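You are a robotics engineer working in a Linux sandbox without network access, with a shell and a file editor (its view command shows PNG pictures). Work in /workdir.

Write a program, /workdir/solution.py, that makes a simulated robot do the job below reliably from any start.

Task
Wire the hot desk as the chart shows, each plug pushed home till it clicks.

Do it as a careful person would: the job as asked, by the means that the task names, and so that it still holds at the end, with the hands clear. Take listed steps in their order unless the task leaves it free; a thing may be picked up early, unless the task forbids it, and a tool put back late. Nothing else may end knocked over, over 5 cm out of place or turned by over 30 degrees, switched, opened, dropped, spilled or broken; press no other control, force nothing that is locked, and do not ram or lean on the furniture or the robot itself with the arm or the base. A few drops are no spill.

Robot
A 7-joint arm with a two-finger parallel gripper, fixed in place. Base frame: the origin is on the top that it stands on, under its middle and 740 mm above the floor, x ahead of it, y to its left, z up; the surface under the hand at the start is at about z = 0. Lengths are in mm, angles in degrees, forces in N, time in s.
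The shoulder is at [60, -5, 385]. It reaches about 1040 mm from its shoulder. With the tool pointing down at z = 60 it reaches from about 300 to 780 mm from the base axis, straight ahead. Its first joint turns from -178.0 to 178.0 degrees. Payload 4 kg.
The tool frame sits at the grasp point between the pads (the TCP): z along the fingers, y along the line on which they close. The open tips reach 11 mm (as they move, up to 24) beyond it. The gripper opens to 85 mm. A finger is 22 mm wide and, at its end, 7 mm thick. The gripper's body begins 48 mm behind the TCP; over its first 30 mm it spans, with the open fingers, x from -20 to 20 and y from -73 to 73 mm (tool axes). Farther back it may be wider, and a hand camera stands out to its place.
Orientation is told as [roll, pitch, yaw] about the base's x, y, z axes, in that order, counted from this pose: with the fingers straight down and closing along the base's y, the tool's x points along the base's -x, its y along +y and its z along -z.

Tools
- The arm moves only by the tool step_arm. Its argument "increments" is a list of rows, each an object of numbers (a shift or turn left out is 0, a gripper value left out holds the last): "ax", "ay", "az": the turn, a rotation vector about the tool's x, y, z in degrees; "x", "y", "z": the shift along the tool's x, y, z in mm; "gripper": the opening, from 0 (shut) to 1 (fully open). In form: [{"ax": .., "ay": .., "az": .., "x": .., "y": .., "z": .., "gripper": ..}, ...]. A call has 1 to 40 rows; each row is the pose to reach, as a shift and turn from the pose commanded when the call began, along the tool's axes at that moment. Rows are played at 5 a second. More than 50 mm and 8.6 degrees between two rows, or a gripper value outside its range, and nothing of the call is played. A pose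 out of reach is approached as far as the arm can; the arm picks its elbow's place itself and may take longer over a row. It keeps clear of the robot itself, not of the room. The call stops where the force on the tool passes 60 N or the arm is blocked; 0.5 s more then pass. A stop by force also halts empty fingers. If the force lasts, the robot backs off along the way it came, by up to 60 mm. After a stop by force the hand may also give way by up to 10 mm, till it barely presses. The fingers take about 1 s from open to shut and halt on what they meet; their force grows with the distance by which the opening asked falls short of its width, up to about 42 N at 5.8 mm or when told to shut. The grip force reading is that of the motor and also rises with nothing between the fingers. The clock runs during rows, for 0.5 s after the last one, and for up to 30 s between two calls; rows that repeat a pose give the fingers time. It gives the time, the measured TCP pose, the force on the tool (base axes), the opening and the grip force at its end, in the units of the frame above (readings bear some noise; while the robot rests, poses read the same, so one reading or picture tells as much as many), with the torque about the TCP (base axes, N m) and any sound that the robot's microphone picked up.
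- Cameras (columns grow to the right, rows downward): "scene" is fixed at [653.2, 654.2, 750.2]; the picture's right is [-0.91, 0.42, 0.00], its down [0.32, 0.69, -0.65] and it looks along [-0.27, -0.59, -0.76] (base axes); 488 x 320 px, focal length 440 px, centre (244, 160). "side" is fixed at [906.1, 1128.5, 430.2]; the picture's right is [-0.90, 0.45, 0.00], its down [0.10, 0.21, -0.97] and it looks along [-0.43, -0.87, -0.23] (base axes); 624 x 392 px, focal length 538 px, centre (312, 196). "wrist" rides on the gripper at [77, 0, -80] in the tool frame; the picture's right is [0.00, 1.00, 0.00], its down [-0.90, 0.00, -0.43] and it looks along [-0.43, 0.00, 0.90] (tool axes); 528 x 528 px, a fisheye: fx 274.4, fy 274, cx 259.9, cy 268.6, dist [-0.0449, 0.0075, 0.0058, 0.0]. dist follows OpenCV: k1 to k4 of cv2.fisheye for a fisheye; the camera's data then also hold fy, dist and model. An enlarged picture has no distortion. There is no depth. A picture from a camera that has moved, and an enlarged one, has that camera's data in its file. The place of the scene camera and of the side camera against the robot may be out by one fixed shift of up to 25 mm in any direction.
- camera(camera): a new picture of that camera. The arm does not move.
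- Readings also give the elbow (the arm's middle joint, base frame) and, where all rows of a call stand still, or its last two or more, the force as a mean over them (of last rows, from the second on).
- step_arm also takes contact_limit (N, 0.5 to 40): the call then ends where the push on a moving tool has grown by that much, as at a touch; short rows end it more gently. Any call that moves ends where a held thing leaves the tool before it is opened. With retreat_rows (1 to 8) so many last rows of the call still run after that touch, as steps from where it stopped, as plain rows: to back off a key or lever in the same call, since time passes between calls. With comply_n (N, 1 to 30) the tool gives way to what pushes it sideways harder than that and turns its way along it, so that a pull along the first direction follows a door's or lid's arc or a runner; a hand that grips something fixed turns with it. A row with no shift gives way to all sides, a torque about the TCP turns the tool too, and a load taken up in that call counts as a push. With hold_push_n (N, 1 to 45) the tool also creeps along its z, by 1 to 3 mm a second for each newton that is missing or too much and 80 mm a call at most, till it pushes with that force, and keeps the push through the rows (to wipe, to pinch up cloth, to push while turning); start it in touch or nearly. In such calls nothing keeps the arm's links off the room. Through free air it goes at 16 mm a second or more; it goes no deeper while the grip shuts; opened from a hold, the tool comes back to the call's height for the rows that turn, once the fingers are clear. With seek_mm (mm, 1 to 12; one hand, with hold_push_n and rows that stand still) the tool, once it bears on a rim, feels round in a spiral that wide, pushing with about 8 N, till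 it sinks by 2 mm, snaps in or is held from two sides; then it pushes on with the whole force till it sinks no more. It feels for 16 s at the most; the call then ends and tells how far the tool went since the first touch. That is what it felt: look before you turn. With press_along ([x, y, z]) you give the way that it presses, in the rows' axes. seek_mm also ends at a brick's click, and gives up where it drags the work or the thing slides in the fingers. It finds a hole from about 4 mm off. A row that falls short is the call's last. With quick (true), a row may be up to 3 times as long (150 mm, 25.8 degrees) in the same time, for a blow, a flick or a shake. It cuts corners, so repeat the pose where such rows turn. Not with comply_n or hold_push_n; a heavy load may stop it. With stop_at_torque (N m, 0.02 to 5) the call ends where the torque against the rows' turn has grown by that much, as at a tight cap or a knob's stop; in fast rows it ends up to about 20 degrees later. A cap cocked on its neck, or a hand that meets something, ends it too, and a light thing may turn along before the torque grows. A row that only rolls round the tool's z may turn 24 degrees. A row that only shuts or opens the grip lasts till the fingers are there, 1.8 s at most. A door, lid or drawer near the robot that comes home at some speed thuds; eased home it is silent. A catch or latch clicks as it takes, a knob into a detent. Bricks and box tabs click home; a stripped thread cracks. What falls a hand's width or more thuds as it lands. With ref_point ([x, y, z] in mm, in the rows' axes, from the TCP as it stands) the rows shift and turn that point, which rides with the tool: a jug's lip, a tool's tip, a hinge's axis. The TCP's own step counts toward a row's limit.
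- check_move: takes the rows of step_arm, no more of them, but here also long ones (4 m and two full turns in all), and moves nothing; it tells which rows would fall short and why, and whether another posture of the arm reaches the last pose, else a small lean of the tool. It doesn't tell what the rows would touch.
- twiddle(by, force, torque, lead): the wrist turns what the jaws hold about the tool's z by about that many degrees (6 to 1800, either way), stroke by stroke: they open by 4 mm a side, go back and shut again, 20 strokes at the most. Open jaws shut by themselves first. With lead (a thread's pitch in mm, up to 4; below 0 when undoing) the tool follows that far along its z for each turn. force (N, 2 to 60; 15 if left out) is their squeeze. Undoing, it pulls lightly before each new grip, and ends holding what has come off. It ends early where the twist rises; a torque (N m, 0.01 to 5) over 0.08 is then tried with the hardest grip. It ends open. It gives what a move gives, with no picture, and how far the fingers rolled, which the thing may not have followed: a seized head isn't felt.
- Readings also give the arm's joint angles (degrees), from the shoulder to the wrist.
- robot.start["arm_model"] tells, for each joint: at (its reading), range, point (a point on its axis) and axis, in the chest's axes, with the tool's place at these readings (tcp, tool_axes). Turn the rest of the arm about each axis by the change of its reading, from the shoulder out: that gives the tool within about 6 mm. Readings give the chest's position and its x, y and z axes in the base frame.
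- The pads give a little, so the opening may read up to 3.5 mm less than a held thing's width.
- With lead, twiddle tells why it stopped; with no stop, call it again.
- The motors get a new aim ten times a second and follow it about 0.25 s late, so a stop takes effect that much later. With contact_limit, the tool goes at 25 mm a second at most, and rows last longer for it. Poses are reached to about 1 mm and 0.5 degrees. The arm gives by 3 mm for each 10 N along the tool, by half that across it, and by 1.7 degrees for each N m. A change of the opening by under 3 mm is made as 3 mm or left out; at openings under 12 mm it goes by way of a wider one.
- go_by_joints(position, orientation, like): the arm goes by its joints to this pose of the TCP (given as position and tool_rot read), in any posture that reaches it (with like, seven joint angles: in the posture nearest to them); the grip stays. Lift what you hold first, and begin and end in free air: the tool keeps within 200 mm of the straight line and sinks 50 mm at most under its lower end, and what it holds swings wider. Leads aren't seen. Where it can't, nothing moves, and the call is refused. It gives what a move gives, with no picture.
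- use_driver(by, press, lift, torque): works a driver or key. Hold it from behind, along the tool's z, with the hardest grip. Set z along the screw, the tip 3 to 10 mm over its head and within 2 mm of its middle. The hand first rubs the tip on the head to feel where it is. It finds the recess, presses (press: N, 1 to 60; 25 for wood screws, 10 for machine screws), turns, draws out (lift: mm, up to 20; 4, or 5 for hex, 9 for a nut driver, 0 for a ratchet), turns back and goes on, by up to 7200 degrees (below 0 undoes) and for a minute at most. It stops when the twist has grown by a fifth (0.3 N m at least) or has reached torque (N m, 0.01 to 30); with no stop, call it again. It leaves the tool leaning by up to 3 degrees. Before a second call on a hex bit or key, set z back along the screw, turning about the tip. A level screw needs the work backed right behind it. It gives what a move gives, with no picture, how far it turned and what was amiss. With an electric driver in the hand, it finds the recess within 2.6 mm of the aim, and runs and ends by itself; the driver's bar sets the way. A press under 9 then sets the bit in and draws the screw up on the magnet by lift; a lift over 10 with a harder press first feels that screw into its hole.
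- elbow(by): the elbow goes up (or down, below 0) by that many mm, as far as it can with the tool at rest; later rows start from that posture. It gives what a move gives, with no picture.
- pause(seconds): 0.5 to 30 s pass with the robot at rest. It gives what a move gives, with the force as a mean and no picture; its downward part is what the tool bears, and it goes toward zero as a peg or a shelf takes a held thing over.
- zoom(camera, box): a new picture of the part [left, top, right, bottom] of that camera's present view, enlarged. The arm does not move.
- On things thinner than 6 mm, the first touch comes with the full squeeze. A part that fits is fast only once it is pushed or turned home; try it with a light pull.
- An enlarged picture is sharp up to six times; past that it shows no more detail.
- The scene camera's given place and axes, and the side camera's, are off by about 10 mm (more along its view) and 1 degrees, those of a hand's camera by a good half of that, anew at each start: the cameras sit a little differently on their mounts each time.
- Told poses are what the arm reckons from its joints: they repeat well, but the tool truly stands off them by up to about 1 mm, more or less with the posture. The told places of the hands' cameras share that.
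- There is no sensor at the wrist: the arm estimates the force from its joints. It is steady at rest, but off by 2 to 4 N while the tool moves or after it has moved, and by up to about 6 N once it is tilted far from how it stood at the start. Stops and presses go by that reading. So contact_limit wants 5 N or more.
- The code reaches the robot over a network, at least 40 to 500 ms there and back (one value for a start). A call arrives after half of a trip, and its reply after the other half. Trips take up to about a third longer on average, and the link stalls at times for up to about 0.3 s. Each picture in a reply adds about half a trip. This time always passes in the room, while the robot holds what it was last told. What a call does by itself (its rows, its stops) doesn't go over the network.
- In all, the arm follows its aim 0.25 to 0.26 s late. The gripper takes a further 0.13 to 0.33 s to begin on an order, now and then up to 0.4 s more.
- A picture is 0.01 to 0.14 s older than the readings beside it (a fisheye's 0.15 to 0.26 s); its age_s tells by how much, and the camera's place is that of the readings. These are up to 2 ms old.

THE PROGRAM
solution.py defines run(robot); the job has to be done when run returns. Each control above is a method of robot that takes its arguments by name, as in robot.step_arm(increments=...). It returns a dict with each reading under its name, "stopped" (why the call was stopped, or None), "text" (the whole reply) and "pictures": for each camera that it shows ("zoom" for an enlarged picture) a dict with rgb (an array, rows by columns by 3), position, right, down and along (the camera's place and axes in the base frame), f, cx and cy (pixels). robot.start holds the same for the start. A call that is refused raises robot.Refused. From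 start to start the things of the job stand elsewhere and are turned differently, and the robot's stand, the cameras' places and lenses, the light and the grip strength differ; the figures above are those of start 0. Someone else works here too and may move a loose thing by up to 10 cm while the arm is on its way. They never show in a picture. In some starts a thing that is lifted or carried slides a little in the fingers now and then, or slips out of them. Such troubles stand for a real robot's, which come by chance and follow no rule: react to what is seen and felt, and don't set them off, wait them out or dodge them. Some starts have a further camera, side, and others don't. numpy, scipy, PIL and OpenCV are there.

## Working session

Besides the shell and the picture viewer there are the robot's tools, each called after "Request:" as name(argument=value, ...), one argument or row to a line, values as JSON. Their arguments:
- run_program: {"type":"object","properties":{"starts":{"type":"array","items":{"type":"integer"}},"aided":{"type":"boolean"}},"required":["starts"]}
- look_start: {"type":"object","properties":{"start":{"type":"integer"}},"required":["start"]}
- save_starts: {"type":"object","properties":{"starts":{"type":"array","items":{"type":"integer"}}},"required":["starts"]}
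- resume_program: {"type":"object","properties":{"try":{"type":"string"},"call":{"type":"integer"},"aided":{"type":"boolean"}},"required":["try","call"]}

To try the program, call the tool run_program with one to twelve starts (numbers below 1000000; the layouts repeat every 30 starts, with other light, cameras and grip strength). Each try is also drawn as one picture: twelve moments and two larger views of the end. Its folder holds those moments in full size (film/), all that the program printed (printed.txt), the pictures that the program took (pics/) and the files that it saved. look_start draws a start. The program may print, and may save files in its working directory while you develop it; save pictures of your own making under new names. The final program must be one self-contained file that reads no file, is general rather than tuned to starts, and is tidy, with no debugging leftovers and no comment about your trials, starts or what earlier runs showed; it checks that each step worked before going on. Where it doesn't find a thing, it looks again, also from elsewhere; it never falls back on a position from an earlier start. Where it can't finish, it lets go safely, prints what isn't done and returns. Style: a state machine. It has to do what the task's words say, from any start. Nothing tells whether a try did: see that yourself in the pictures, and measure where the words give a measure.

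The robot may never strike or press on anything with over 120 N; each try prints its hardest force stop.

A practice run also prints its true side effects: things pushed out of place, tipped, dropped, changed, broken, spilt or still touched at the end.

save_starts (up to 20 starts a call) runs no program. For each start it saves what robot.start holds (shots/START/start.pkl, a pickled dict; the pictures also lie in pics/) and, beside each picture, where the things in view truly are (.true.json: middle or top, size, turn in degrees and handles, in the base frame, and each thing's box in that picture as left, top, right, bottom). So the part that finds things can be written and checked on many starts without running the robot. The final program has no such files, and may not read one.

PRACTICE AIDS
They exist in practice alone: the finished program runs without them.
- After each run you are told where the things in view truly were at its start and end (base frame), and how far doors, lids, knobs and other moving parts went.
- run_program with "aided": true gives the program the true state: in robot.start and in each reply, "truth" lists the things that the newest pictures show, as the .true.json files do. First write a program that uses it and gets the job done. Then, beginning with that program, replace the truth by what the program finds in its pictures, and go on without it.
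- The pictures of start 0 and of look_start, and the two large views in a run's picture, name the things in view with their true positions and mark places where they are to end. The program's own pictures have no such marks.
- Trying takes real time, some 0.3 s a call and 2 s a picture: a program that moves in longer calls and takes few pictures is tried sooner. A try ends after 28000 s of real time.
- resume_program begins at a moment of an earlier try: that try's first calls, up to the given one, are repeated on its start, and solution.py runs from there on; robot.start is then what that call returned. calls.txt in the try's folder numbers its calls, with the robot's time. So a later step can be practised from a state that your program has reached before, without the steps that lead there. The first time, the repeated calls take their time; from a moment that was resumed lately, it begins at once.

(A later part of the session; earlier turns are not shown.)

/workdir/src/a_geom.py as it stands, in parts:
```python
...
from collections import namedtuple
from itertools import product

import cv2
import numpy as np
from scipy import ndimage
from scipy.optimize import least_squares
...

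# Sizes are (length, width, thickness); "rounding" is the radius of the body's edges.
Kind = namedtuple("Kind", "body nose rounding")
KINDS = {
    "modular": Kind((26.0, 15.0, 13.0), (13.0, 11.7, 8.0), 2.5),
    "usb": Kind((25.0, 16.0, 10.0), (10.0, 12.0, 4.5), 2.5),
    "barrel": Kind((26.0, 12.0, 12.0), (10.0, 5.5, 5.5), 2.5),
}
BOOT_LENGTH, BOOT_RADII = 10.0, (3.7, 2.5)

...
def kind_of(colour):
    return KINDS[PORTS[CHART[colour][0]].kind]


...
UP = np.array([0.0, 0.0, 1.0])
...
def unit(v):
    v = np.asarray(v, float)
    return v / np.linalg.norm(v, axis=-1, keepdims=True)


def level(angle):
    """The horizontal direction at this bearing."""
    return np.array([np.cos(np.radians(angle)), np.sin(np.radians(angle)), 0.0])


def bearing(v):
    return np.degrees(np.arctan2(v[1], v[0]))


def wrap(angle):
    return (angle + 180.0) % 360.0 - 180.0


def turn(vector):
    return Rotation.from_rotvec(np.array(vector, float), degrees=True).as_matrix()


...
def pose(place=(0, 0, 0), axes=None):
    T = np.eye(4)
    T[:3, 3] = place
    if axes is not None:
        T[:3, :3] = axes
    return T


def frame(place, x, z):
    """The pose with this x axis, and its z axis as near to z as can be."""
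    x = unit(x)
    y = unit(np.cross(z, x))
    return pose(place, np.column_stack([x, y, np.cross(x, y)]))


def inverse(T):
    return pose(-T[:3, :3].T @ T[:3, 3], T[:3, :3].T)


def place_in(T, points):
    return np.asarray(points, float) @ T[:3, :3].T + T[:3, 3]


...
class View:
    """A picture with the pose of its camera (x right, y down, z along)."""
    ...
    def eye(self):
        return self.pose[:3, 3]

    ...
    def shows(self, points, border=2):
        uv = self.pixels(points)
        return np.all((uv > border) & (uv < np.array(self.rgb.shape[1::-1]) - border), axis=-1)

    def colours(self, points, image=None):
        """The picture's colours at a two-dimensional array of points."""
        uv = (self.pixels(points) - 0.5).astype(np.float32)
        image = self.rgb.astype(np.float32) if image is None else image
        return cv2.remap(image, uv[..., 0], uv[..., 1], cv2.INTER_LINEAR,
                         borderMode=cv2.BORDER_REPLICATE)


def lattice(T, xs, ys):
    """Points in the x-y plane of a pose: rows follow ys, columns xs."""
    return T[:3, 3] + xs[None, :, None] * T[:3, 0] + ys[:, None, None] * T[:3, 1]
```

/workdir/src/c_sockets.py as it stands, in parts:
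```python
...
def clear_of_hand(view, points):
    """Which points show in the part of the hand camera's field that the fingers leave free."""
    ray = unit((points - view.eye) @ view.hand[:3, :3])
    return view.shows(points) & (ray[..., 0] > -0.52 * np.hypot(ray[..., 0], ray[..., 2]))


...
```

View /workdir/v/c.png

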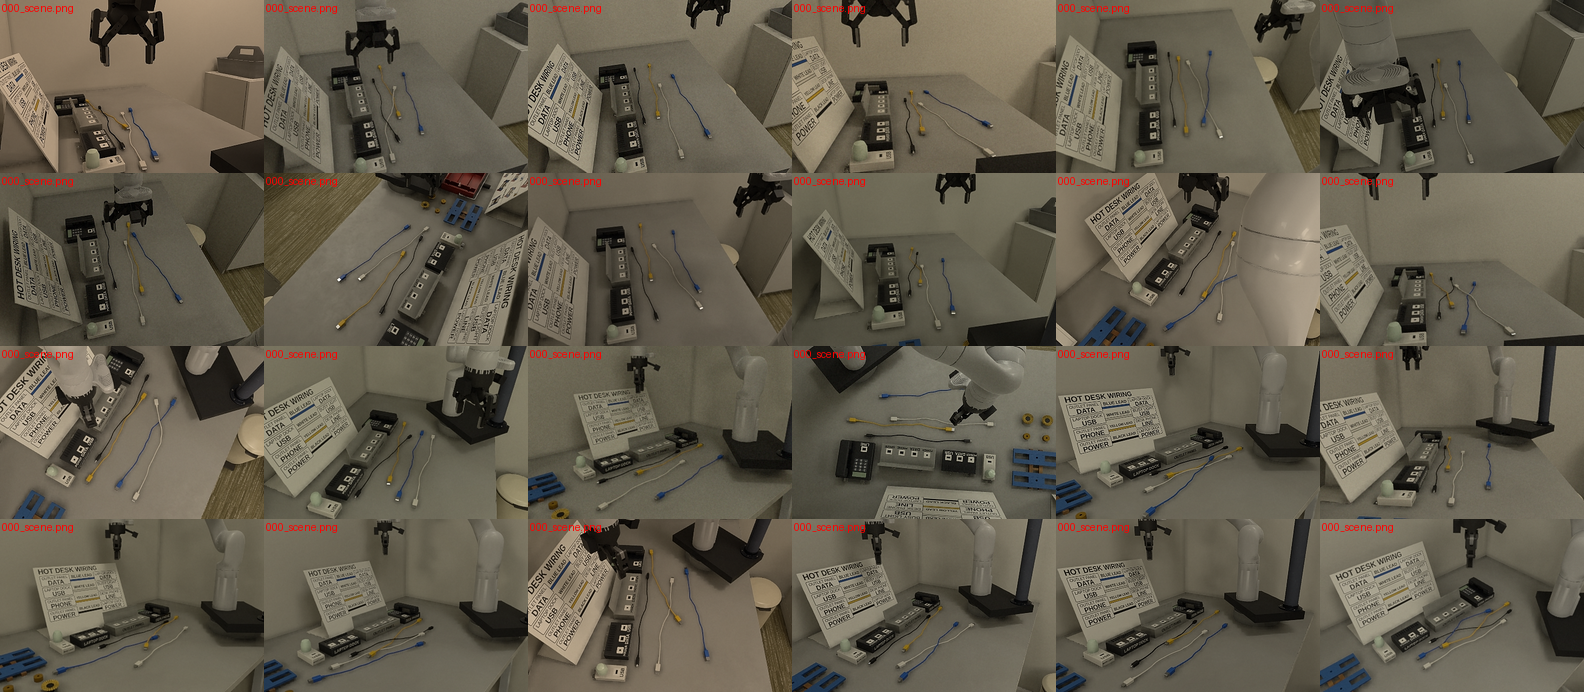

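```bash
cd /workdir && cat > src/d_plugs.py <<'E'
# ------------------------------------------------------------------ finding the plugs
# A plug's frame sits in the middle of its body: x towards the tip, y across, z through it.

# The mix of red, green and blue that rises most from the surroundings to each colour.
CONTRAST = {"blue": (-1.0, 0.0, 1.0), "yellow": (1.0, 0.0, -1.2),
            "white": (0.33, 0.34, 0.33), "black": (-0.33, -0.34, -0.33)}


def likeness_maps(rgb, per_mm, valid):
    """For each colour of lead, how much each pixel of a plan view of the desk is like it."""
    shade = np.log(cv2.GaussianBlur(rgb, (0, 0), 0.5 * per_mm) + 5)
    shade = shade - np.median(shade[valid], axis=0)
    tint = shade[..., 0] - shade[..., 2]
    plain = valid & (np.abs(tint) < 0.25)
    grey = shade.mean(axis=2)
    step = max(1, round(3 * per_mm))
    ground = ndimage.median_filter(np.where(plain, grey, 0)[::step, ::step], 15, mode="reflect")
    grey = grey - cv2.resize(ground, grey.shape[::-1], interpolation=cv2.INTER_LINEAR)

    def ramp(value, low, high):
        return (np.clip((value - low) / (high - low), 0, 1) * valid).astype(np.float32)

    colourless = 1 - ramp(np.abs(tint), 0.25, 0.5)
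    return {"blue": ramp(-tint, 0.3, 0.8), "yellow": ramp(tint, 0.4, 1.0),
            "white": ramp(grey, 0.06, 0.24) * colourless,
            "black": ramp(-grey, 0.4, 0.8) * colourless}


def plug_filters(kind, heading):
    """Averaging filters (1 mm pixels) for a plug's body, its boot, its flanks and its front."""
    x, y = np.meshgrid(np.arange(-32, 33), np.arange(-32, 33))
    c, s, _ = level(heading)
    along, across = c * x + s * y, np.abs(c * y - s * x)
    end, side = kind.body[0] / 2, kind.body[1] / 2

    def zone(back, front, inner, outer):
        depth = np.min([along - back, front - along, across - inner, outer - across], axis=0)
        weights = np.clip(0.5 + depth, 0, 1)
        return (weights / weights.sum()).astype(np.float32)

    flanks = zone(-end, end, side + 2, side + 5) + zone(-end - 14, -end - 3, 6, side + 3)
    return (zone(-end + 1, end - 1, -1, side - 0.7), zone(-end - 15, -end - 1, -1, 2),
            flanks / 2, zone(end + 3, end + 15, -1, side))


def spot_plugs(likeness, kind, floor=0.42):
    """Plug-shaped patches in a 1 mm likeness map: (score, column, row, heading), best first."""
    headings = np.arange(0, 360, 7.5)
    scores = []
    for heading in headings:
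        body, boot, flanks, front = plug_filters(kind, heading)
        solid = cv2.filter2D(likeness, -1, body)
        rest = cv2.filter2D(likeness, -1, 0.3 * boot - 0.6 * flanks - 0.3 * front)
        scores.append(np.where(solid > 0.55, 0.7 * solid + rest, 0))
    best = np.max(scores, axis=0)
    peaks = np.argwhere((best == ndimage.maximum_filter(best, 17)) & (best > floor))
    return sorted([(best[y, x], x, y, headings[np.argmax([s[y, x] for s in scores])])
                   for y, x in peaks], reverse=True)


def plug_parts(kind):
    """The body, the nose and the boot, each as balls (middles, radius) whose hull it is."""
    (length, width, thickness), r = kind.body, kind.rounding
    end = length / 2

    def block(xs, y, z):
        return np.array(list(product(xs, (-y, y), (-z, z))))

    def ring(x, radius):
        return [(x, *radius * level(angle)[:2]) for angle in range(0, 360, 15)]

    body = block((r - end, end - r), width / 2 - r, thickness / 2 - r), r
    tip, y, z = end + kind.nose[0], kind.nose[1] / 2, kind.nose[2] / 2
    if y == z:
        nose = np.array(ring(end, y) + ring(tip - 2.5, y))
    else:
        nose = block((end, tip - kind.chamfer), y, z)
    boot = np.array(ring(-end, BOOT_RADII[0]) + ring(-end - BOOT_LENGTH, BOOT_RADII[1]))
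    return body, (nose, 0.0), (boot, 0.0)


def outline(view, T, kind):
    """Short stretches of a plug's outline: their middles, directions, radii and parts."""
    parts = plug_parts(kind)
    scale = view.focal[0] / np.linalg.norm(T[:3, 3] - view.eye)
    pixels = [view.pixels(place_in(T, points)).astype(np.float32) for points, _ in parts]
    hulls = [cv2.convexHull(uv, returnPoints=False)[:, 0] for uv in pixels]
    from_front = place_in(inverse(T), view.eye)[0] > kind.body[0] / 2
    covers = [(1, 2) if from_front else (2,), (0,), (0,)]
    stretches = []
    for part, ((points, radius), uv, hull) in enumerate(zip(parts, pixels, hulls)):
        for i, j in zip(hull, np.roll(hull, -1)):
            count = int(np.linalg.norm(uv[j] - uv[i]) / scale / 2.6)
            if count == 0 or (part == 2 and points[i, 0] == points[j, 0]):
                continue
            along = unit(uv[j] - uv[i])
            normal = np.array([along[1], -along[0]])
            for t in (np.arange(count) + 0.5) / count:
                spot = tuple(map(float, uv[i] + t * (uv[j] - uv[i]) + radius * scale * normal))
                hidden = any(cv2.pointPolygonTest(pixels[k][hulls[k]], spot, True)
                             > -(parts[k][1] + 1.0) * scale for k in covers[part])
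                if not hidden:
                    stretches.append((*points[i] + t * (points[j] - points[i]), *normal, radius, part))
    stretches = np.array(stretches)
    return stretches[:, :3], stretches[:, 3:5], stretches[:, 5], stretches[:, 6].astype(int)


def outline_pixels(view, T, points, normals, radii):
    """Where stretches of the outline show, and the picture's scale there in pixels per mm."""
    points = place_in(T, points)
    scale = view.focal[0] / ((points - view.eye) @ view.pose[:3, 2])
    return view.pixels(points) + (radii * scale)[:, None] * normals, scale


def find_edges(view, colour, middles, normals, scale, parts, reach):
    """The likeliest edge across each stretch: how far out it lies (mm), and how strong it is."""
    step = 0.1
    out = np.arange(-reach - 0.8, reach + 0.85, step)
    aside = np.linspace(-1.1, 1.1, 7)
    tangents = normals[:, ::-1] * [1, -1]
    offsets = (out[None, :, None, None] * normals[:, None, None]
               + aside[None, None, :, None] * tangents[:, None, None])
    uv = (middles[:, None, None] + scale[:, None, None, None] * offsets - 0.5).astype(np.float32)
    uv = uv.reshape(len(middles), -1, 2)
    rgb = cv2.remap(view.rgb.astype(np.float32), uv[..., 0], uv[..., 1], cv2.INTER_LINEAR,
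                    borderMode=cv2.BORDER_REPLICATE)
    rgb = rgb.reshape(len(middles), len(out), len(aside), 3).mean(axis=2)
    slope = -ndimage.gaussian_filter1d(rgb, 2.0, axis=1, order=1) / step
    slope = np.where(parts[:, None] == 1, np.abs(slope.mean(axis=2)), slope @ CONTRAST[colour])
    peak = (slope >= np.roll(slope, 1, axis=1)) & (slope > np.roll(slope, -1, axis=1))
    merit = slope * (peak & (np.abs(out) <= reach)) * np.exp(-0.7 * (out / reach) ** 2)
    index = np.clip(merit.argmax(axis=1), 1, len(out) - 2)
    a, b, c = (slope[np.arange(len(index)), index + k] for k in (-1, 0, 1))
    fine = np.clip(0.5 * (a - c) / np.minimum(a - 2 * b + c, -1e-6), -1, 1)
    strength = np.where(merit.max(axis=1) > 0, b, 0) / (rgb.mean(axis=(1, 2)) + 10)
    return out[index] + step * fine, np.clip((strength - 0.06) / 0.2, 0, 1)


def fit_plug(views, colour, guess, spread, reach=3.0):
    """Fit a plug's outline to the edges in pictures: its pose, and the share that fits.

    The spread tells how far the guess may be out, along and about the plug's axes.
    """
    kind, x = kind_of(colour), np.zeros(6)

    def moved(x):
        return guess @ pose(x[:3], turn(x[3:]))

    for width in (reach, reach, reach / 2, 1.0, 0.7, 0.5):
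        edges = []
        for view in views:
            points, normals, radii, parts = outline(view, moved(x), kind)
            middles, scale = outline_pixels(view, moved(x), points, normals, radii)
            out, weight = find_edges(view, colour, middles, normals, scale, parts, width)
            weight = weight * view.shows(place_in(moved(x), points), 8) * np.where(parts == 2, 0.5, 1)
            edges.append((view, points, normals, radii,
                          middles + (out * scale)[:, None] * normals, weight))

        def misses(x):
            T, result = moved(x), []
            for view, points, normals, radii, found, _ in edges:
                middles, scale = outline_pixels(view, T, points, normals, radii)
                result.append(((found - middles) * normals).sum(axis=1) / scale)
            return np.concatenate(result)

        weights, blur = np.concatenate([edge[-1] for edge in edges]), width / 5
        for _ in range(4):
            miss = misses(x)
            slopes = np.array([(misses(x + d) - miss) / 0.05 for d in 0.05 * np.eye(6)]).T
            trust = weights / (1 + (miss / blur) ** 2) / blur ** 2
            prior = np.diag(1 / np.square(spread))
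            x = x - np.linalg.solve(slopes.T * trust @ slopes + prior,
                                    slopes.T * trust @ miss + prior @ x)
    return moved(x), float(np.mean((np.abs(misses(x)) < 0.3) & (weights > 0.15)))

E
python3 - <<'E'
import re
s=open('/workdir/src/a_geom.py').read()
s=s.replace('''# Sizes are (length, width, thickness); "rounding" is the radius of the body's edges.
Kind = namedtuple("Kind", "body nose rounding")''','''# Sizes are (length, width, thickness); the body's edges are rounded, the nose's tip chamfered.
Kind = namedtuple("Kind", "body nose rounding chamfer")''')
s=s.replace("(13.0, 11.7, 8.0), 2.5)","(13.0, 11.7, 8.0), 2.5, 0.0)").replace("(10.0, 12.0, 4.5), 2.5)","(10.0, 12.0, 4.5), 2.5, 0.0)").replace("(10.0, 5.5, 5.5), 2.5)","(10.0, 5.5, 5.5), 2.5, 0.0)")
open('/workdir/src/a_geom.py','w').write(s)
E
cat > lib.py <<'E'
import glob,pickle,sys,json,time
src=''.join(open(f).read() for f in sorted(glob.glob('/workdir/src/[a-z]_*.py')))
exec(compile(src,'ALL','exec'))
from PIL import Image
np.set_printoptions(precision=2,suppress=True,linewidth=200)
def mkview(d):
    v=View.__new__(View); v.__dict__.update(d); return v
def draw(view,T,colour,size=None):
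    im=np.clip(view.rgb*(110/np.median(view.rgb)),0,255).astype(np.uint8); im=cv2.resize(im,None,fx=2,fy=2,interpolation=cv2.INTER_CUBIC)
    p,n,r,parts=outline(view,T,kind_of(colour)); m,s=outline_pixels(view,T,p,n,r)
    out,w=find_edges(view,colour,m,n,s,parts,0.5)
    for a,b,c,o,ww in zip(m,n,s,out,w):
        t=b[::-1]*[1,-1]*c*0.6
        cv2.line(im,tuple(np.round((2*(a-t)-.5)*16).astype(int)),tuple(np.round((2*(a+t)-.5)*16).astype(int)),(0,255,0) if abs(o)<.3 and ww>.15 else (255,0,0),1,cv2.LINE_AA,4)
    c=2*view.pixels(T[:3,3]+T[:3,0]*2); h=int(min(2*s.mean()*30,520))
    c=np.clip(c,h,im.shape[0]-h).astype(int)
    return cv2.resize(im[c[1]-h:c[1]+h,c[0]-h:c[0]+h],(size or 400,)*2,interpolation=cv2.INTER_AREA)
def sheet(ims,cols,out):
    h=max(i.shape[0] for i in ims); w=max(i.shape[1] for i in ims)
    W=np.zeros((h*((len(ims)+cols-1)//cols),w*cols,3),np.uint8)
    for k,i in enumerate(ims): W[k//cols*h:k//cols*h+i.shape[0],k%cols*w:k%cols*w+i.shape[1]]=i
    Image.fromarray(W).save(out)
E
cat > t1.py <<'E'
from lib import *
k=pickle.load(open('runs/011_start12/keep.pkl','rb')); row=k['row']
for d in k['over']:
    v=mkview(d); xs,ys=np.arange(-120.,720),np.arange(-420.,-28)
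    P=lattice(row@pose((0,0,8)),xs,ys); valid=clear_of_hand(v,P); t=time.time()
    maps=likeness_maps(v.colours(P),1,valid)
    for c,m in maps.items():
        print(c,[(round(float(s),2),P[y,x,:2].round(),wrap(h+bearing(row[:3,0])-90).round()) for s,x,y,h in spot_plugs(m,kind_of(c),0.3)])
    print(time.time()-t)
ims=[]
for t,vs in zip(k['truth'],k['close']):
    if not vs: continue
    vs=[mkview(d) for d in vs]; c=t['name'].split()[0]
    G=frame(np.array(t['centre'])-1.5*level(t['yaw']+90)+[1,0,0],level(t['yaw']+94),UP); t0=time.time()
    T,q=fit_plug(vs,c,G,[3,3,3,8,8,8])
    print(c,t['centre'],t['yaw'],'fit',T[:3,3]+1.5*T[:3,0],round(wrap(bearing(T[:3,0])-90),1),'pitch,roll',np.degrees(np.arcsin(T[2,:2])),round(q,2),round(time.time()-t0,2))
    ims+=[draw(v,T,c) for v in vs]
sheet(ims,4,'v/c.png')
E
python3 t1.py
```

```text
blue [(0.98, array([443., 278.]), np.float64(-45.0)), (0.81, array([677., 273.]), np.float64(30.0))]
yellow [(0.99, array([467., 152.]), np.float64(-45.0))]
white [(0.95, array([273.,   5.]), np.float64(143.0)), (0.91, array([534., 311.]), np.float64(-37.0))]
black [(0.95, array([482., 122.]), np.float64(-45.0))]
8.215365886688232
blue [(0.99, array([143.,   8.]), np.float64(128.0)), (0.99, array([443., 279.]), np.float64(-45.0))]
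yellow [(0.99, array([467., 152.]), np.float64(-45.0)), (0.99, array([ 184., -132.]), np.float64(135.0))]
white [(0.94, array([273.,   5.]), np.float64(143.0)), (0.73, array([98., 35.]), np.float64(-165.0)), (0.62, array([ 98., -22.]), np.float64(-7.0))]
black [(0.97, array([ 206., -170.]), np.float64(135.0)), (0.97, array([482., 122.]), np.float64(-45.0)), (0.67, array([ 86., 198.]), np.float64(8.0)), (0.54, array([ 82., -76.]), np.float64(23.0))]
9.062758445739746
blue [(0.97, array([144.,   9.]), np.float64(128.0))]
yellow [(0.98, array([ 183., -132.]), np.float64(135.0))]
white [(0.93, array([273.,   5.]), np.float64(143.0)), (0.72, array([121., 215.]), np.float64(-7.0)), (0.66, array([-166.,  -47.]), np.float64(-45.0)), (0.62, array([442.,  35.]), np.float64(-127.0)), (0.61, array([431.,  40.]), np.float64(75.0)), (0.6, array([ -66., -148.]), np.float64(105.0))]
black [(0.94, array([ 205., -170.]), np.float64(135.0)), (0.67, array([ 85., -11.]), np.float64(158.0))]
10.545015335083008
blue [443.0, 279.0, 7.0] -48.0 fit [443.99 278.58   6.7 ] -47.9 pitch,roll [ 0.13 -1.26] 0.94 0.09
white [534.0, 310.0, 5.0] -41.0 fit [535.17 311.27   5.8 ] -40.6 pitch,roll [-0.08 -0.17] 0.81 0.08
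white [273.0, 5.0, 5.0] 139.0 fit [272.36   4.33   6.17] 139.5 pitch,roll [-0.26 -1.71] 0.81 0.08
yellow [467.0, 154.0, 7.0] -45.0 fit [467.25 153.81   7.14] -44.8 pitch,roll [ 0.09 -1.05] 0.88 0.09
yellow [181.0, -133.0, 7.0] 135.0 fit [ 181.89 -132.71    6.34] 135.3 pitch,roll [-2.55  0.44] 1.0 0.05
black [480.0, 122.0, 6.0] -43.0 fit [482.2  123.92   6.82] -43.2 pitch,roll [-0.14 -3.41] 0.81 0.08
black [205.0, -169.0, 6.0] 137.0 fit [ 203.9  -169.97    7.85] 136.8 pitch,roll [-2.95 -1.85] 1.0 0.05
```

View /workdir/v/c.png

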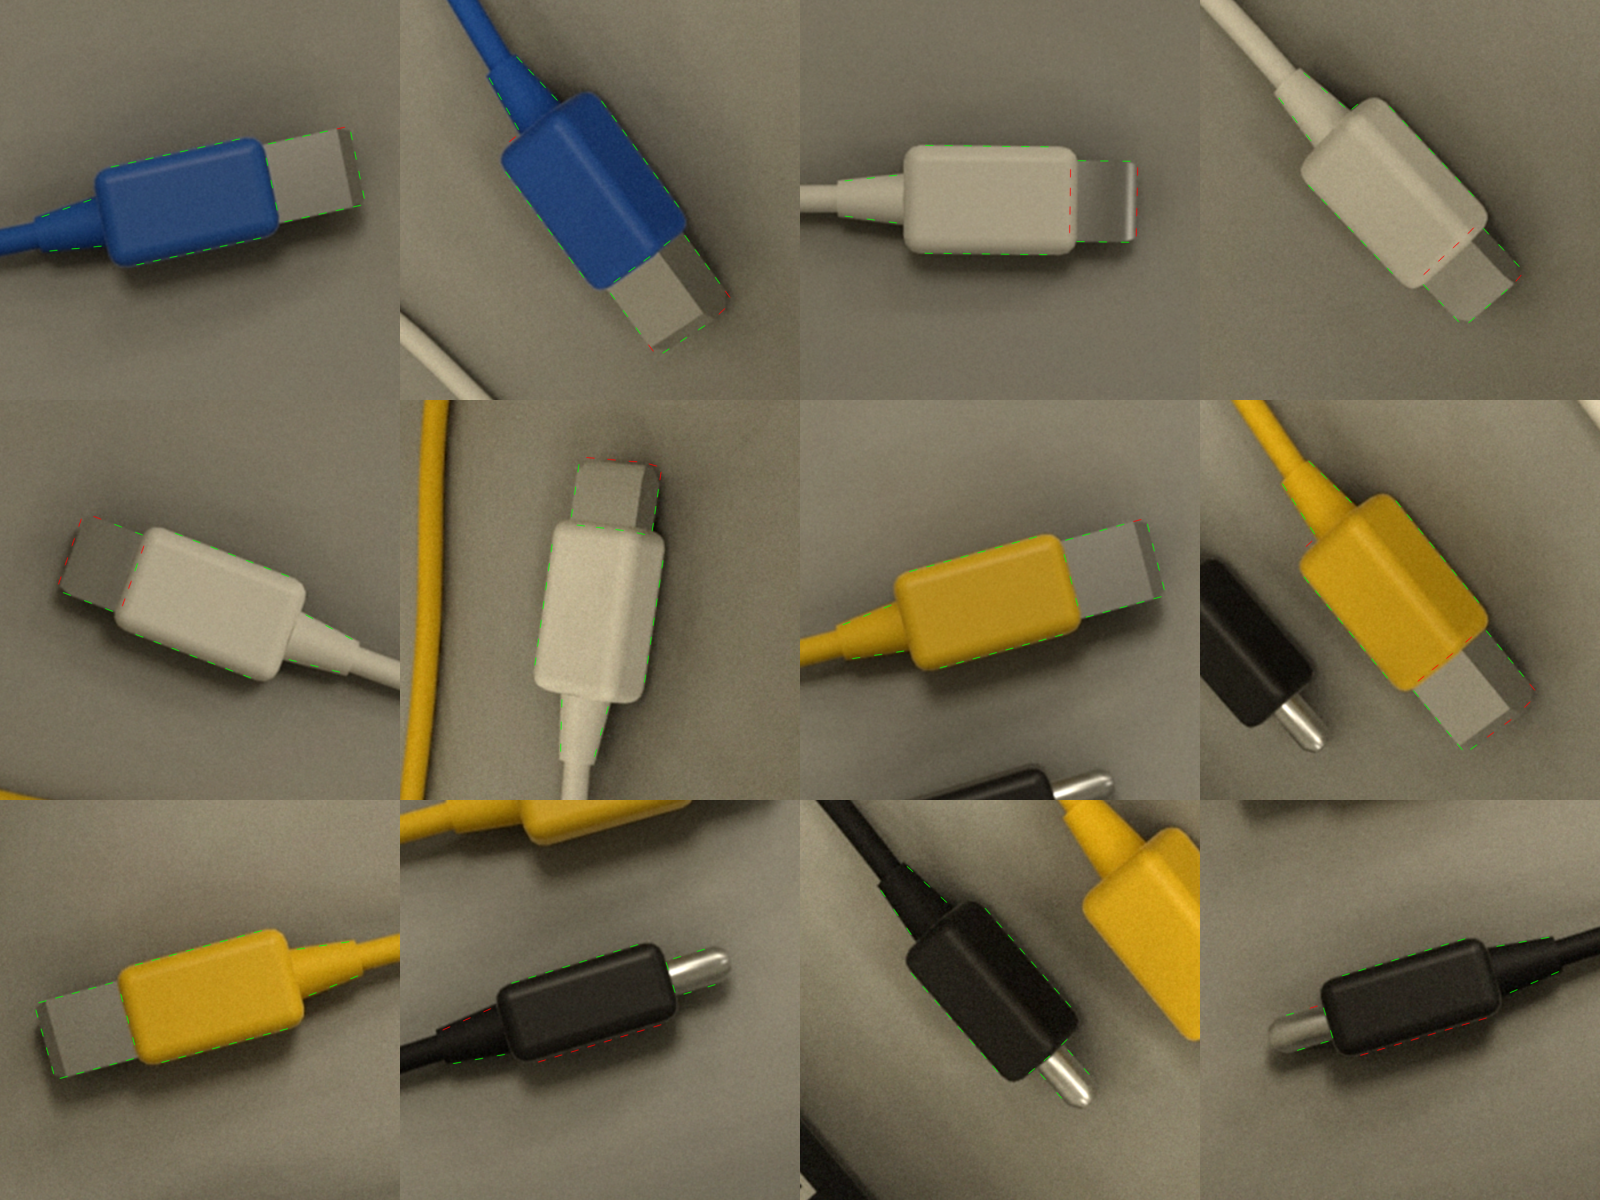

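```bash
cd /workdir && python3 - <<'E'
s=open('src/d_plugs.py').read()
a=s.index('def plug_filters'); b=s.index('def plug_parts')
s=s[:a]+'''@lru_cache(maxsize=None)
def plug_filters(kind):
    """For each heading, two filters (1 mm pixels): for a plug's body and for what is round it."""
    x, y = np.meshgrid(np.arange(-32, 33), np.arange(-32, 33))
    c, s = np.cos(np.radians(HEADINGS))[:, None], np.sin(np.radians(HEADINGS))[:, None]
    along, across = c * x.ravel() + s * y.ravel(), np.abs(c * y.ravel() - s * x.ravel())
    end, side = kind.body[0] / 2, kind.body[1] / 2

    def zone(back, front, inner, outer):
        depth = np.min([along - back, front - along, across - inner, outer - across], axis=0)
        weights = np.clip(0.5 + depth, 0, 1)
        return (weights / weights.sum(axis=1, keepdims=True)).astype(np.float32).T

    boot, ahead = zone(-end - 15, -end - 1, -1, 2), zone(end + 3, end + 15, -1, side)
    flanks = zone(-end, end, side + 2, side + 5) + zone(-end - 14, -end - 3, 6, side + 3)
    return zone(-end + 1, end - 1, -1, side - 0.7), 0.3 * (boot - flanks - ahead)


def spot_plugs(likeness, kind):
    """Plug-shaped patches in a 1 mm likeness map: (score, column, row, heading), best first."""
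    solid = (cv2.blur(likeness, (9, 9)) > 0.6) & (cv2.blur(likeness, (45, 45)) < 0.5)
    spots = 2 * np.argwhere(solid[::2, ::2])[:4000]
    patches = sliding_window_view(np.pad(likeness, 32), (65, 65))[tuple(spots.T)]
    body, around = (patches.reshape(len(spots), 65 * 65) @ bank for bank in plug_filters(kind))
    scores = 0.7 * body + around
    found = []
    for i in np.argsort(-scores.max(axis=1)):
        (y, x), k = spots[i], scores[i].argmax()
        if scores[i, k] > 0.6 and all(np.hypot(x - X, y - Y) > 18 for _, X, Y, _ in found):
            found.append((scores[i, k], x, y, HEADINGS[k]))
    return found


'''+s[b:]
s=s.replace('''"black": (-0.33, -0.34, -0.33)}
''','''"black": (-0.33, -0.34, -0.33)}
HEADINGS = np.arange(0, 360, 7.5)
BODY, NOSE, BOOT = range(3)
''')
a=s.index('def outline(view'); b=s.index('def outline_pixels')
s=s[:a]+'''def outline(view, T, kind):
    """Short stretches of a plug's outline: their middles, normals, radii and parts."""
    parts = plug_parts(kind)
    scale = view.focal[0] / np.linalg.norm(T[:3, 3] - view.eye)
    pixels = [view.pixels(place_in(T, points)).astype(np.float32) for points, _ in parts]
    hulls = [cv2.convexHull(uv, returnPoints=False)[:, 0] for uv in pixels]
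    end = kind.body[0] / 2
    from_front = place_in(inverse(T), view.eye)[0] > end
    covers = {BODY: (NOSE, BOOT) if from_front else (BOOT,), NOSE: (BODY,), BOOT: (BODY,)}
    stretches = []

    def add(part, point, normal):
        radius = parts[part][1]
        spot = tuple(map(float, view.pixels(place_in(T, point)) + radius * scale * normal))
        if all(cv2.pointPolygonTest(pixels[k][hulls[k]], spot, True) < -(parts[k][1] + 0.9) * scale
               for k in covers[part]):
            stretches.append((*point, *normal, radius, part))

    for part, ((points, _), uv, hull) in enumerate(zip(parts, pixels, hulls)):
        sides = uv[np.roll(hull, -1)] - uv[hull]
        normals = unit(sides)[:, ::-1] * [1, -1]
        for k, (a, b) in enumerate(zip(points[hull], points[np.roll(hull, -1)])):
            count = int(np.linalg.norm(sides[k]) / scale / 2.6)
            for t in (np.arange(count) + 0.5) / max(count, 1):
                if part == NOSE and from_front and a[0] == b[0] == end:
                    stretches.append((*a + t * (b - a), *-normals[k], 0.0, BODY))
                elif part != BOOT or a[0] != b[0]:
                    add(part, a + t * (b - a), normals[k])
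            if part == BODY and normals[k] @ normals[k - 1] < 0.85:
                for t in (0.1, 0.5, 0.9):
                    add(part, a, unit(t * normals[k] + (1 - t) * normals[k - 1]))
    stretches = np.array(stretches)
    return stretches[:, :3], stretches[:, 3:5], stretches[:, 5], stretches[:, 6].astype(int)


'''+s[b:]
s=s.replace("aside = np.linspace(-1.1, 1.1, 7)","aside = np.linspace(-0.8, 0.8, 7)").replace("parts[:, None] == 1","parts[:, None] == NOSE").replace("np.where(parts == 2,","np.where(parts == BOOT,")
open('src/d_plugs.py','w').write(s)
s=open('src/a_geom.py').read()
s=s.replace("from itertools import product\n","from functools import lru_cache\nfrom itertools import product\n").replace("from scipy import ndimage","from numpy.lib.stride_tricks import sliding_window_view\nfrom scipy import ndimage")
open('src/a_geom.py','w').write(s)
s=open('t1.py').read().replace("spot_plugs(m,kind_of(c),0.3)","spot_plugs(m,kind_of(c))").replace("wrap(h+bearing(row[:3,0])-90).round()","int(wrap(h+bearing(row[:3,0])-90))")
open('t1.py','w').write(s)
E
cat > t2.py <<'E'
from lib import *
import lib
k=pickle.load(open('runs/011_start12/keep.pkl','rb'))
for name,cols in (('modular',('blue','yellow')),('usb',('white',)),('barrel',('black',))):
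    items=[(t,[mkview(d) for d in vs]) for t,vs in zip(k['truth'],k['close']) if vs and t['name'].split()[0] in cols]
    K0=KINDS[name]; p=np.array([*K0.body,*K0.nose,K0.rounding,K0.chamfer,*lib.BOOT_RADII]); p0=p.copy()
    def setp(p):
        if name=='barrel': p=p.copy(); p[5]=p[4]
        KINDS[name]=Kind(tuple(p[:3]),tuple(p[3:6]),p[6],p[7]); lib.BOOT_RADII=tuple(p[8:10])
    def cost(p,fix=False):
        setp(p); tot=[]
        for t,vs in items:
            c=t['name'].split()[0]
            G=frame(np.array(t['centre'])-1.5*level(t['yaw']+90)*(name=='modular'),level(t['yaw']+90),UP)
            T,q=fit_plug(vs,c,G,[3,3,3,.3,.3,8],2.0)
            for v in vs:
                P,n,r,parts=outline(v,T,kind_of(c)); m,s=outline_pixels(v,T,P,n,r); o,w=find_edges(v,c,m,n,s,parts,1.0)
                tot+=list(np.where(w>0.1,o**2/(o**2+.15**2),1))
        return np.mean(tot)
    best=cost(p)
    for step in (.8,.4,.4,.2,.2,.1):
        for i in (0,3,1,2,4,5,6,8,9):
            if name=='barrel' and i==5: continue
            if i in(1,2): continue
            for sg in (1,-1):
                q=p.copy(); q[i]+=sg*step; c=cost(q)
                if c<best: best=c;p=q;break
    print(name,p,best,cost(p0)); setp(p0)
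E
python3 t1.py | tail -12; time python3 t2.py
```

```text
blue [(0.97, array([145.,  10.]), 127)]
yellow [(0.97, array([ 183., -133.]), 135)]
white [(0.93, array([274.,   6.]), 142), (0.72, array([121., 215.]), -7), (0.63, array([443.,  34.]), -127)]
black [(0.93, array([ 205., -171.]), 142), (0.66, array([ 84., -11.]), 157)]
0.14246630668640137
blue [443.0, 279.0, 7.0] -48.0 fit [444.15 278.63   6.58] -47.8 pitch,roll [ 0.33 -2.16] 0.84 0.07
white [534.0, 310.0, 5.0] -41.0 fit [535.81 312.02   5.8 ] -40.6 pitch,roll [-0.01 -0.14] 0.81 0.1
white [273.0, 5.0, 5.0] 139.0 fit [272.35   4.33   6.18] 139.5 pitch,roll [-0.27 -1.5 ] 0.8 0.1
yellow [467.0, 154.0, 7.0] -45.0 fit [467.52 154.07   7.1 ] -44.7 pitch,roll [ 0.28 -1.08] 0.78 0.1
yellow [181.0, -133.0, 7.0] 135.0 fit [ 181.69 -132.79    4.74] 135.3 pitch,roll [-1.05 -0.76] 1.0 0.05
black [480.0, 122.0, 6.0] -43.0 fit [481.99 124.01   6.99] -43.6 pitch,roll [-0.69  1.29] 0.78 0.1
black [205.0, -169.0, 6.0] 137.0 fit [ 203.55 -170.3     2.64] 136.9 pitch,roll [-0.22  0.08] 0.92 0.05
modular [27.  15.  13.  12.8 11.8  7.9  2.8  0.   3.7  2.5] 0.24870234388609652 0.31784146553294595
usb [25.6 16.  10.  10.2 12.1  4.4  2.5  0.   3.9  2.7] 0.19395171327610566 0.3623890934652148
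barrel [26.4 12.  12.  11.3  5.5  5.5  2.9  0.   3.8  2.6] 0.25346444351239583 0.37402442243846296
real	0m45.710s
user	0m45.838s
sys	0m0.040s
```

```bash
cd /workdir && sed -i 's/Kind((26.0, 15.0, 13.0), (13.0, 11.7, 8.0), 2.5, 0.0)/Kind((27.0, 15.0, 13.0), (12.5, 11.7, 8.0), 2.7, 0.0)/; s/Kind((25.0, 16.0, 10.0), (10.0, 12.0, 4.5), 2.5, 0.0)/Kind((25.8, 16.0, 10.0), (9.7, 12.0, 4.5), 2.5, 0.0)/; s/Kind((26.0, 12.0, 12.0), (10.0, 5.5, 5.5), 2.5, 0.0)/Kind((26.6, 12.0, 12.0), (10.0, 5.5, 5.5), 2.7, 0.0)/; s/10.0, (3.7, 2.5)/9.5, (3.8, 2.6)/' src/a_geom.py && sed -i "s/ims+=\[draw(v,T,c) for v in vs\]/ims+=[draw(v,T,c,530) for v in vs]/; s/sheet(ims,4/sheet([ims[i] for i in (0,2,9,1,3,10)],3/" t1.py && python3 t1.py | tail -7
```

```text
blue [443.0, 279.0, 7.0] -48.0 fit [443.73 278.41   6.78] -48.0 pitch,roll [-0.1  -1.05] 0.82 0.05
white [534.0, 310.0, 5.0] -41.0 fit [535.56 311.75   5.82] -40.5 pitch,roll [0.06 0.33] 0.92 0.05
white [273.0, 5.0, 5.0] 139.0 fit [272.16   4.09   6.15] 139.4 pitch,roll [ 0.14 -1.79] 0.88 0.05
yellow [467.0, 154.0, 7.0] -45.0 fit [467.2  153.78   7.16] -44.8 pitch,roll [-0.01 -1.03] 0.78 0.06
yellow [181.0, -133.0, 7.0] 135.0 fit [ 181.92 -132.7     6.51] 135.3 pitch,roll [4.91 0.69] 0.88 0.03
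black [480.0, 122.0, 6.0] -43.0 fit [481.82 123.83   7.11] -43.4 pitch,roll [-0.11  1.3 ] 0.9 0.05
black [205.0, -169.0, 6.0] 137.0 fit [ 203.72 -170.11    3.26] 136.8 pitch,roll [1.45 0.09] 0.95 0.03
```

View /workdir/v/c.png

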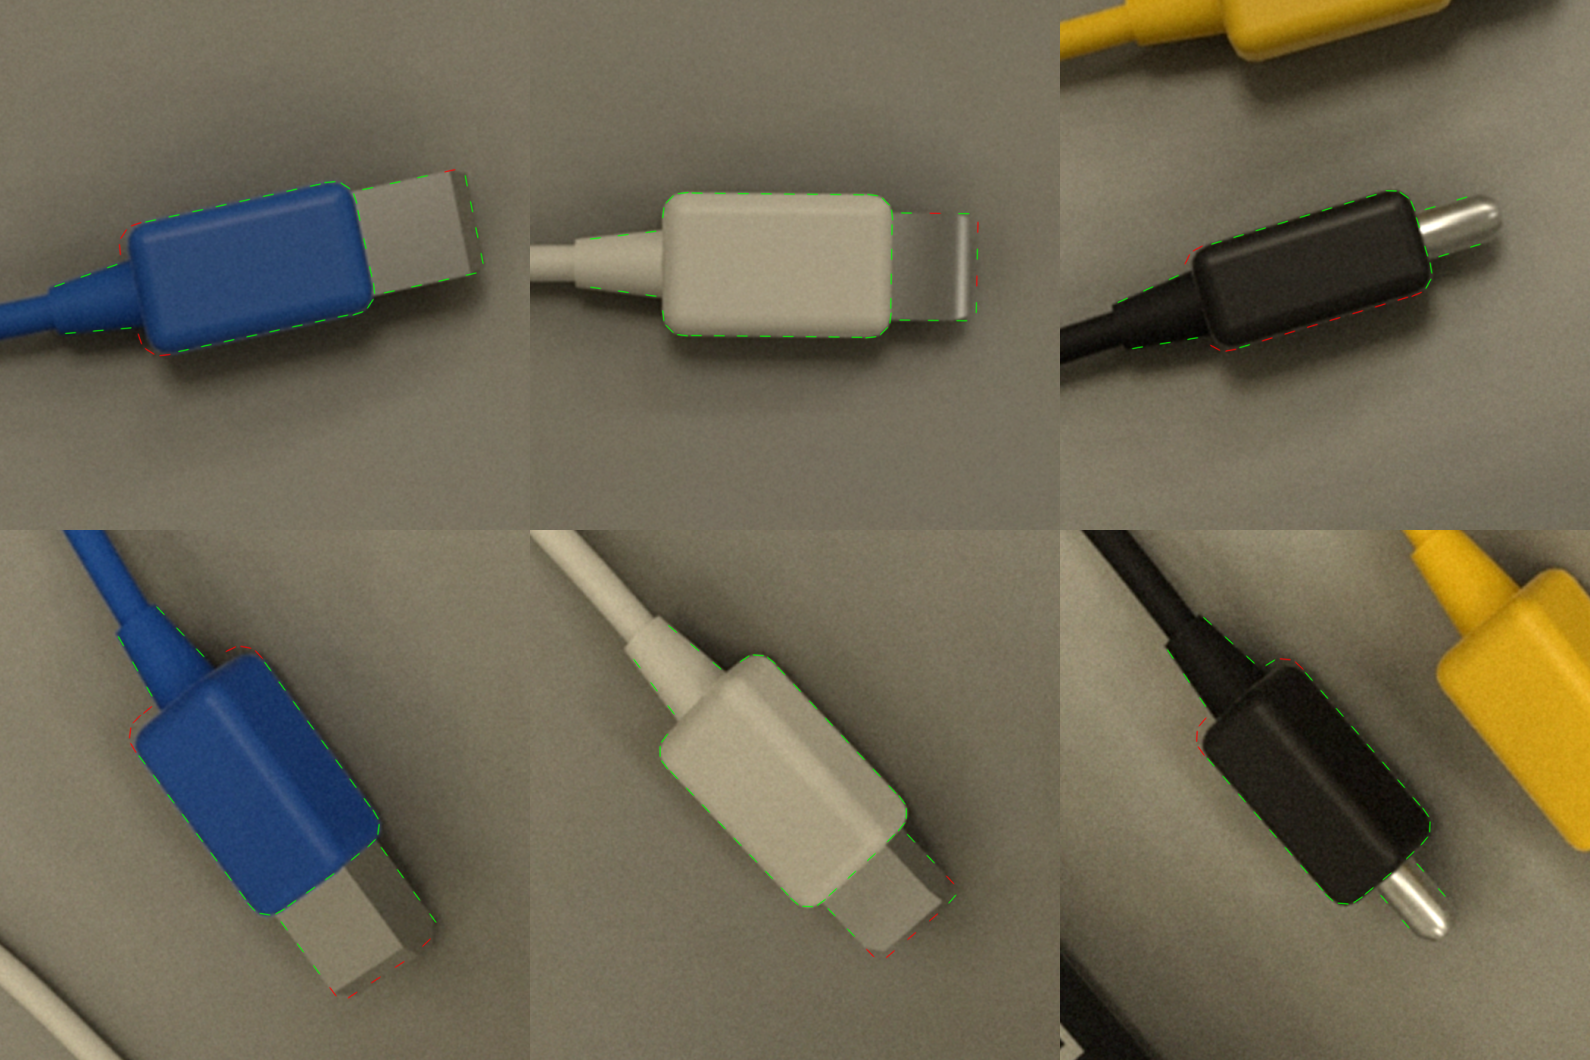

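```bash
cd /workdir && python3 - <<'E'
import re
s=open('src/a_geom.py').read()
s=s.replace("Kind((27.0, 15.0, 13.0), (12.5, 11.7, 8.0), 2.7, 0.0)","Kind((26.0, 15.0, 13.0), (13.0, 11.7, 8.0), 2.5, 1.5)").replace("Kind((25.8, 16.0, 10.0), (9.7, 12.0, 4.5), 2.5, 0.0)","Kind((26.0, 16.0, 10.0), (9.0, 12.0, 4.5), 2.5, 1.0)").replace("Kind((26.6, 12.0, 12.0), (10.0, 5.5, 5.5), 2.7, 0.0)","Kind((26.0, 12.0, 12.0), (10.0, 5.5, 5.5), 2.5, 2.5)").replace("9.5, (3.8, 2.6)","10.0, (3.8, 2.6)")
open('src/a_geom.py','w').write(s)
s=open('src/d_plugs.py').read()
s=s.replace("ring(tip - 2.5, y))","ring(tip - kind.chamfer, y))").replace("nose = block((end, tip - kind.chamfer), y, z)","inset = kind.chamfer / 2\n        nose = np.vstack([block((end, tip - kind.chamfer), y, z), block((tip,), y - inset, z - inset)])")
open('src/d_plugs.py','w').write(s)
import json
for st in (21,12):
  T={}
  for c in ('scene','side','wrist'):
    try:
        for t in json.load(open(f'shots/{st}/pics/000_{c}.true.json'))['things']: T[t['name'],tuple(t.get('centre',t.get('top',[0])))]=t
    except FileNotFoundError: pass
  for t in T.values():
    if 'plug' not in t['name']: print({k:v for k,v in t.items() if k not in('box',)})
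  print()
E
python3 t1.py | tail -7
```

```text
{'name': 'blue lead', 'centre': [567.0, 210.0, 3.0], 'corners': [[388.0, 190.0, 7.0], [746.0, 229.0, 7.0], [746.0, 229.0, 7.0], [388.0, 190.0, 7.0]], 'top_z': 7.0}
{'name': 'white lead', 'centre': [434.0, 268.0, 3.0], 'corners': [[607.0, 218.0, 6.0], [607.0, 218.0, 6.0], [261.0, 319.0, 5.0], [261.0, 319.0, 5.0]], 'top_z': 6.0}
{'name': 'yellow lead', 'centre': [663.0, 290.0, 3.0], 'corners': [[484.0, 303.0, 9.0], [843.0, 286.0, 7.0], [843.0, 286.0, 7.0], [484.0, 303.0, 9.0]], 'top_z': 9.0}
{'name': 'black lead', 'centre': [566.0, 295.0, 3.0], 'corners': [[388.0, 271.0, 8.0], [744.0, 315.0, 6.0], [744.0, 315.0, 6.0], [388.0, 271.0, 8.0]], 'top_z': 8.0}

{'name': 'blue lead', 'centre': [293.0, 143.0, 3.0], 'corners': [[427.0, 264.0, 7.0], [159.0, 23.0, 7.0], [159.0, 23.0, 7.0], [427.0, 264.0, 7.0]], 'top_z': 7.0}
{'name': 'white lead', 'centre': [403.0, 158.0, 2.0], 'corners': [[520.0, 294.0, 5.0], [286.0, 21.0, 5.0], [286.0, 21.0, 5.0], [520.0, 294.0, 5.0]], 'top_z': 5.0}
{'name': 'yellow lead', 'centre': [324.0, 10.0, 3.0], 'corners': [[451.0, 138.0, 7.0], [197.0, -117.0, 7.0], [197.0, -117.0, 7.0], [451.0, 138.0, 7.0]], 'top_z': 7.0}
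{'name': 'black lead', 'centre': [343.0, -23.0, 3.0], 'corners': [[466.0, 107.0, 6.0], [219.0, -154.0, 6.0], [219.0, -154.0, 6.0], [466.0, 107.0, 6.0]], 'top_z': 6.0}
{'name': 'wiring chart', 'centre': [651.0, -83.0, 140.0], 'size': [420.0, 155.0, 279.0], 'yaw': -142.0, 'tilt': 0, 'foot_top_z': [0.0, 279.0]}

blue [443.0, 279.0, 7.0] -48.0 fit [444.25 278.51   6.37] -48.1 pitch,roll [-0.22 -5.24] 0.95 0.08
white [534.0, 310.0, 5.0] -41.0 fit [535.51 311.69   5.82] -40.5 pitch,roll [0.12 0.41] 0.95 0.08
white [273.0, 5.0, 5.0] 139.0 fit [272.25   4.19   6.15] 139.4 pitch,roll [ 0.26 -1.76] 0.89 0.08
yellow [467.0, 154.0, 7.0] -45.0 fit [467.52 154.08   7.14] -44.8 pitch,roll [ 0.06 -1.1 ] 0.82 0.08
yellow [181.0, -133.0, 7.0] 135.0 fit [ 181.63 -132.92    4.72] 135.2 pitch,roll [ 1.22 -0.02] 1.0 0.04
black [480.0, 122.0, 6.0] -43.0 fit [482.01 124.02   6.97] -43.5 pitch,roll [-0.48  1.33] 0.79 0.08
black [205.0, -169.0, 6.0] 137.0 fit [ 203.65 -170.34    1.34] 136.8 pitch,roll [-2.76  3.11] 1.0 0.06
```

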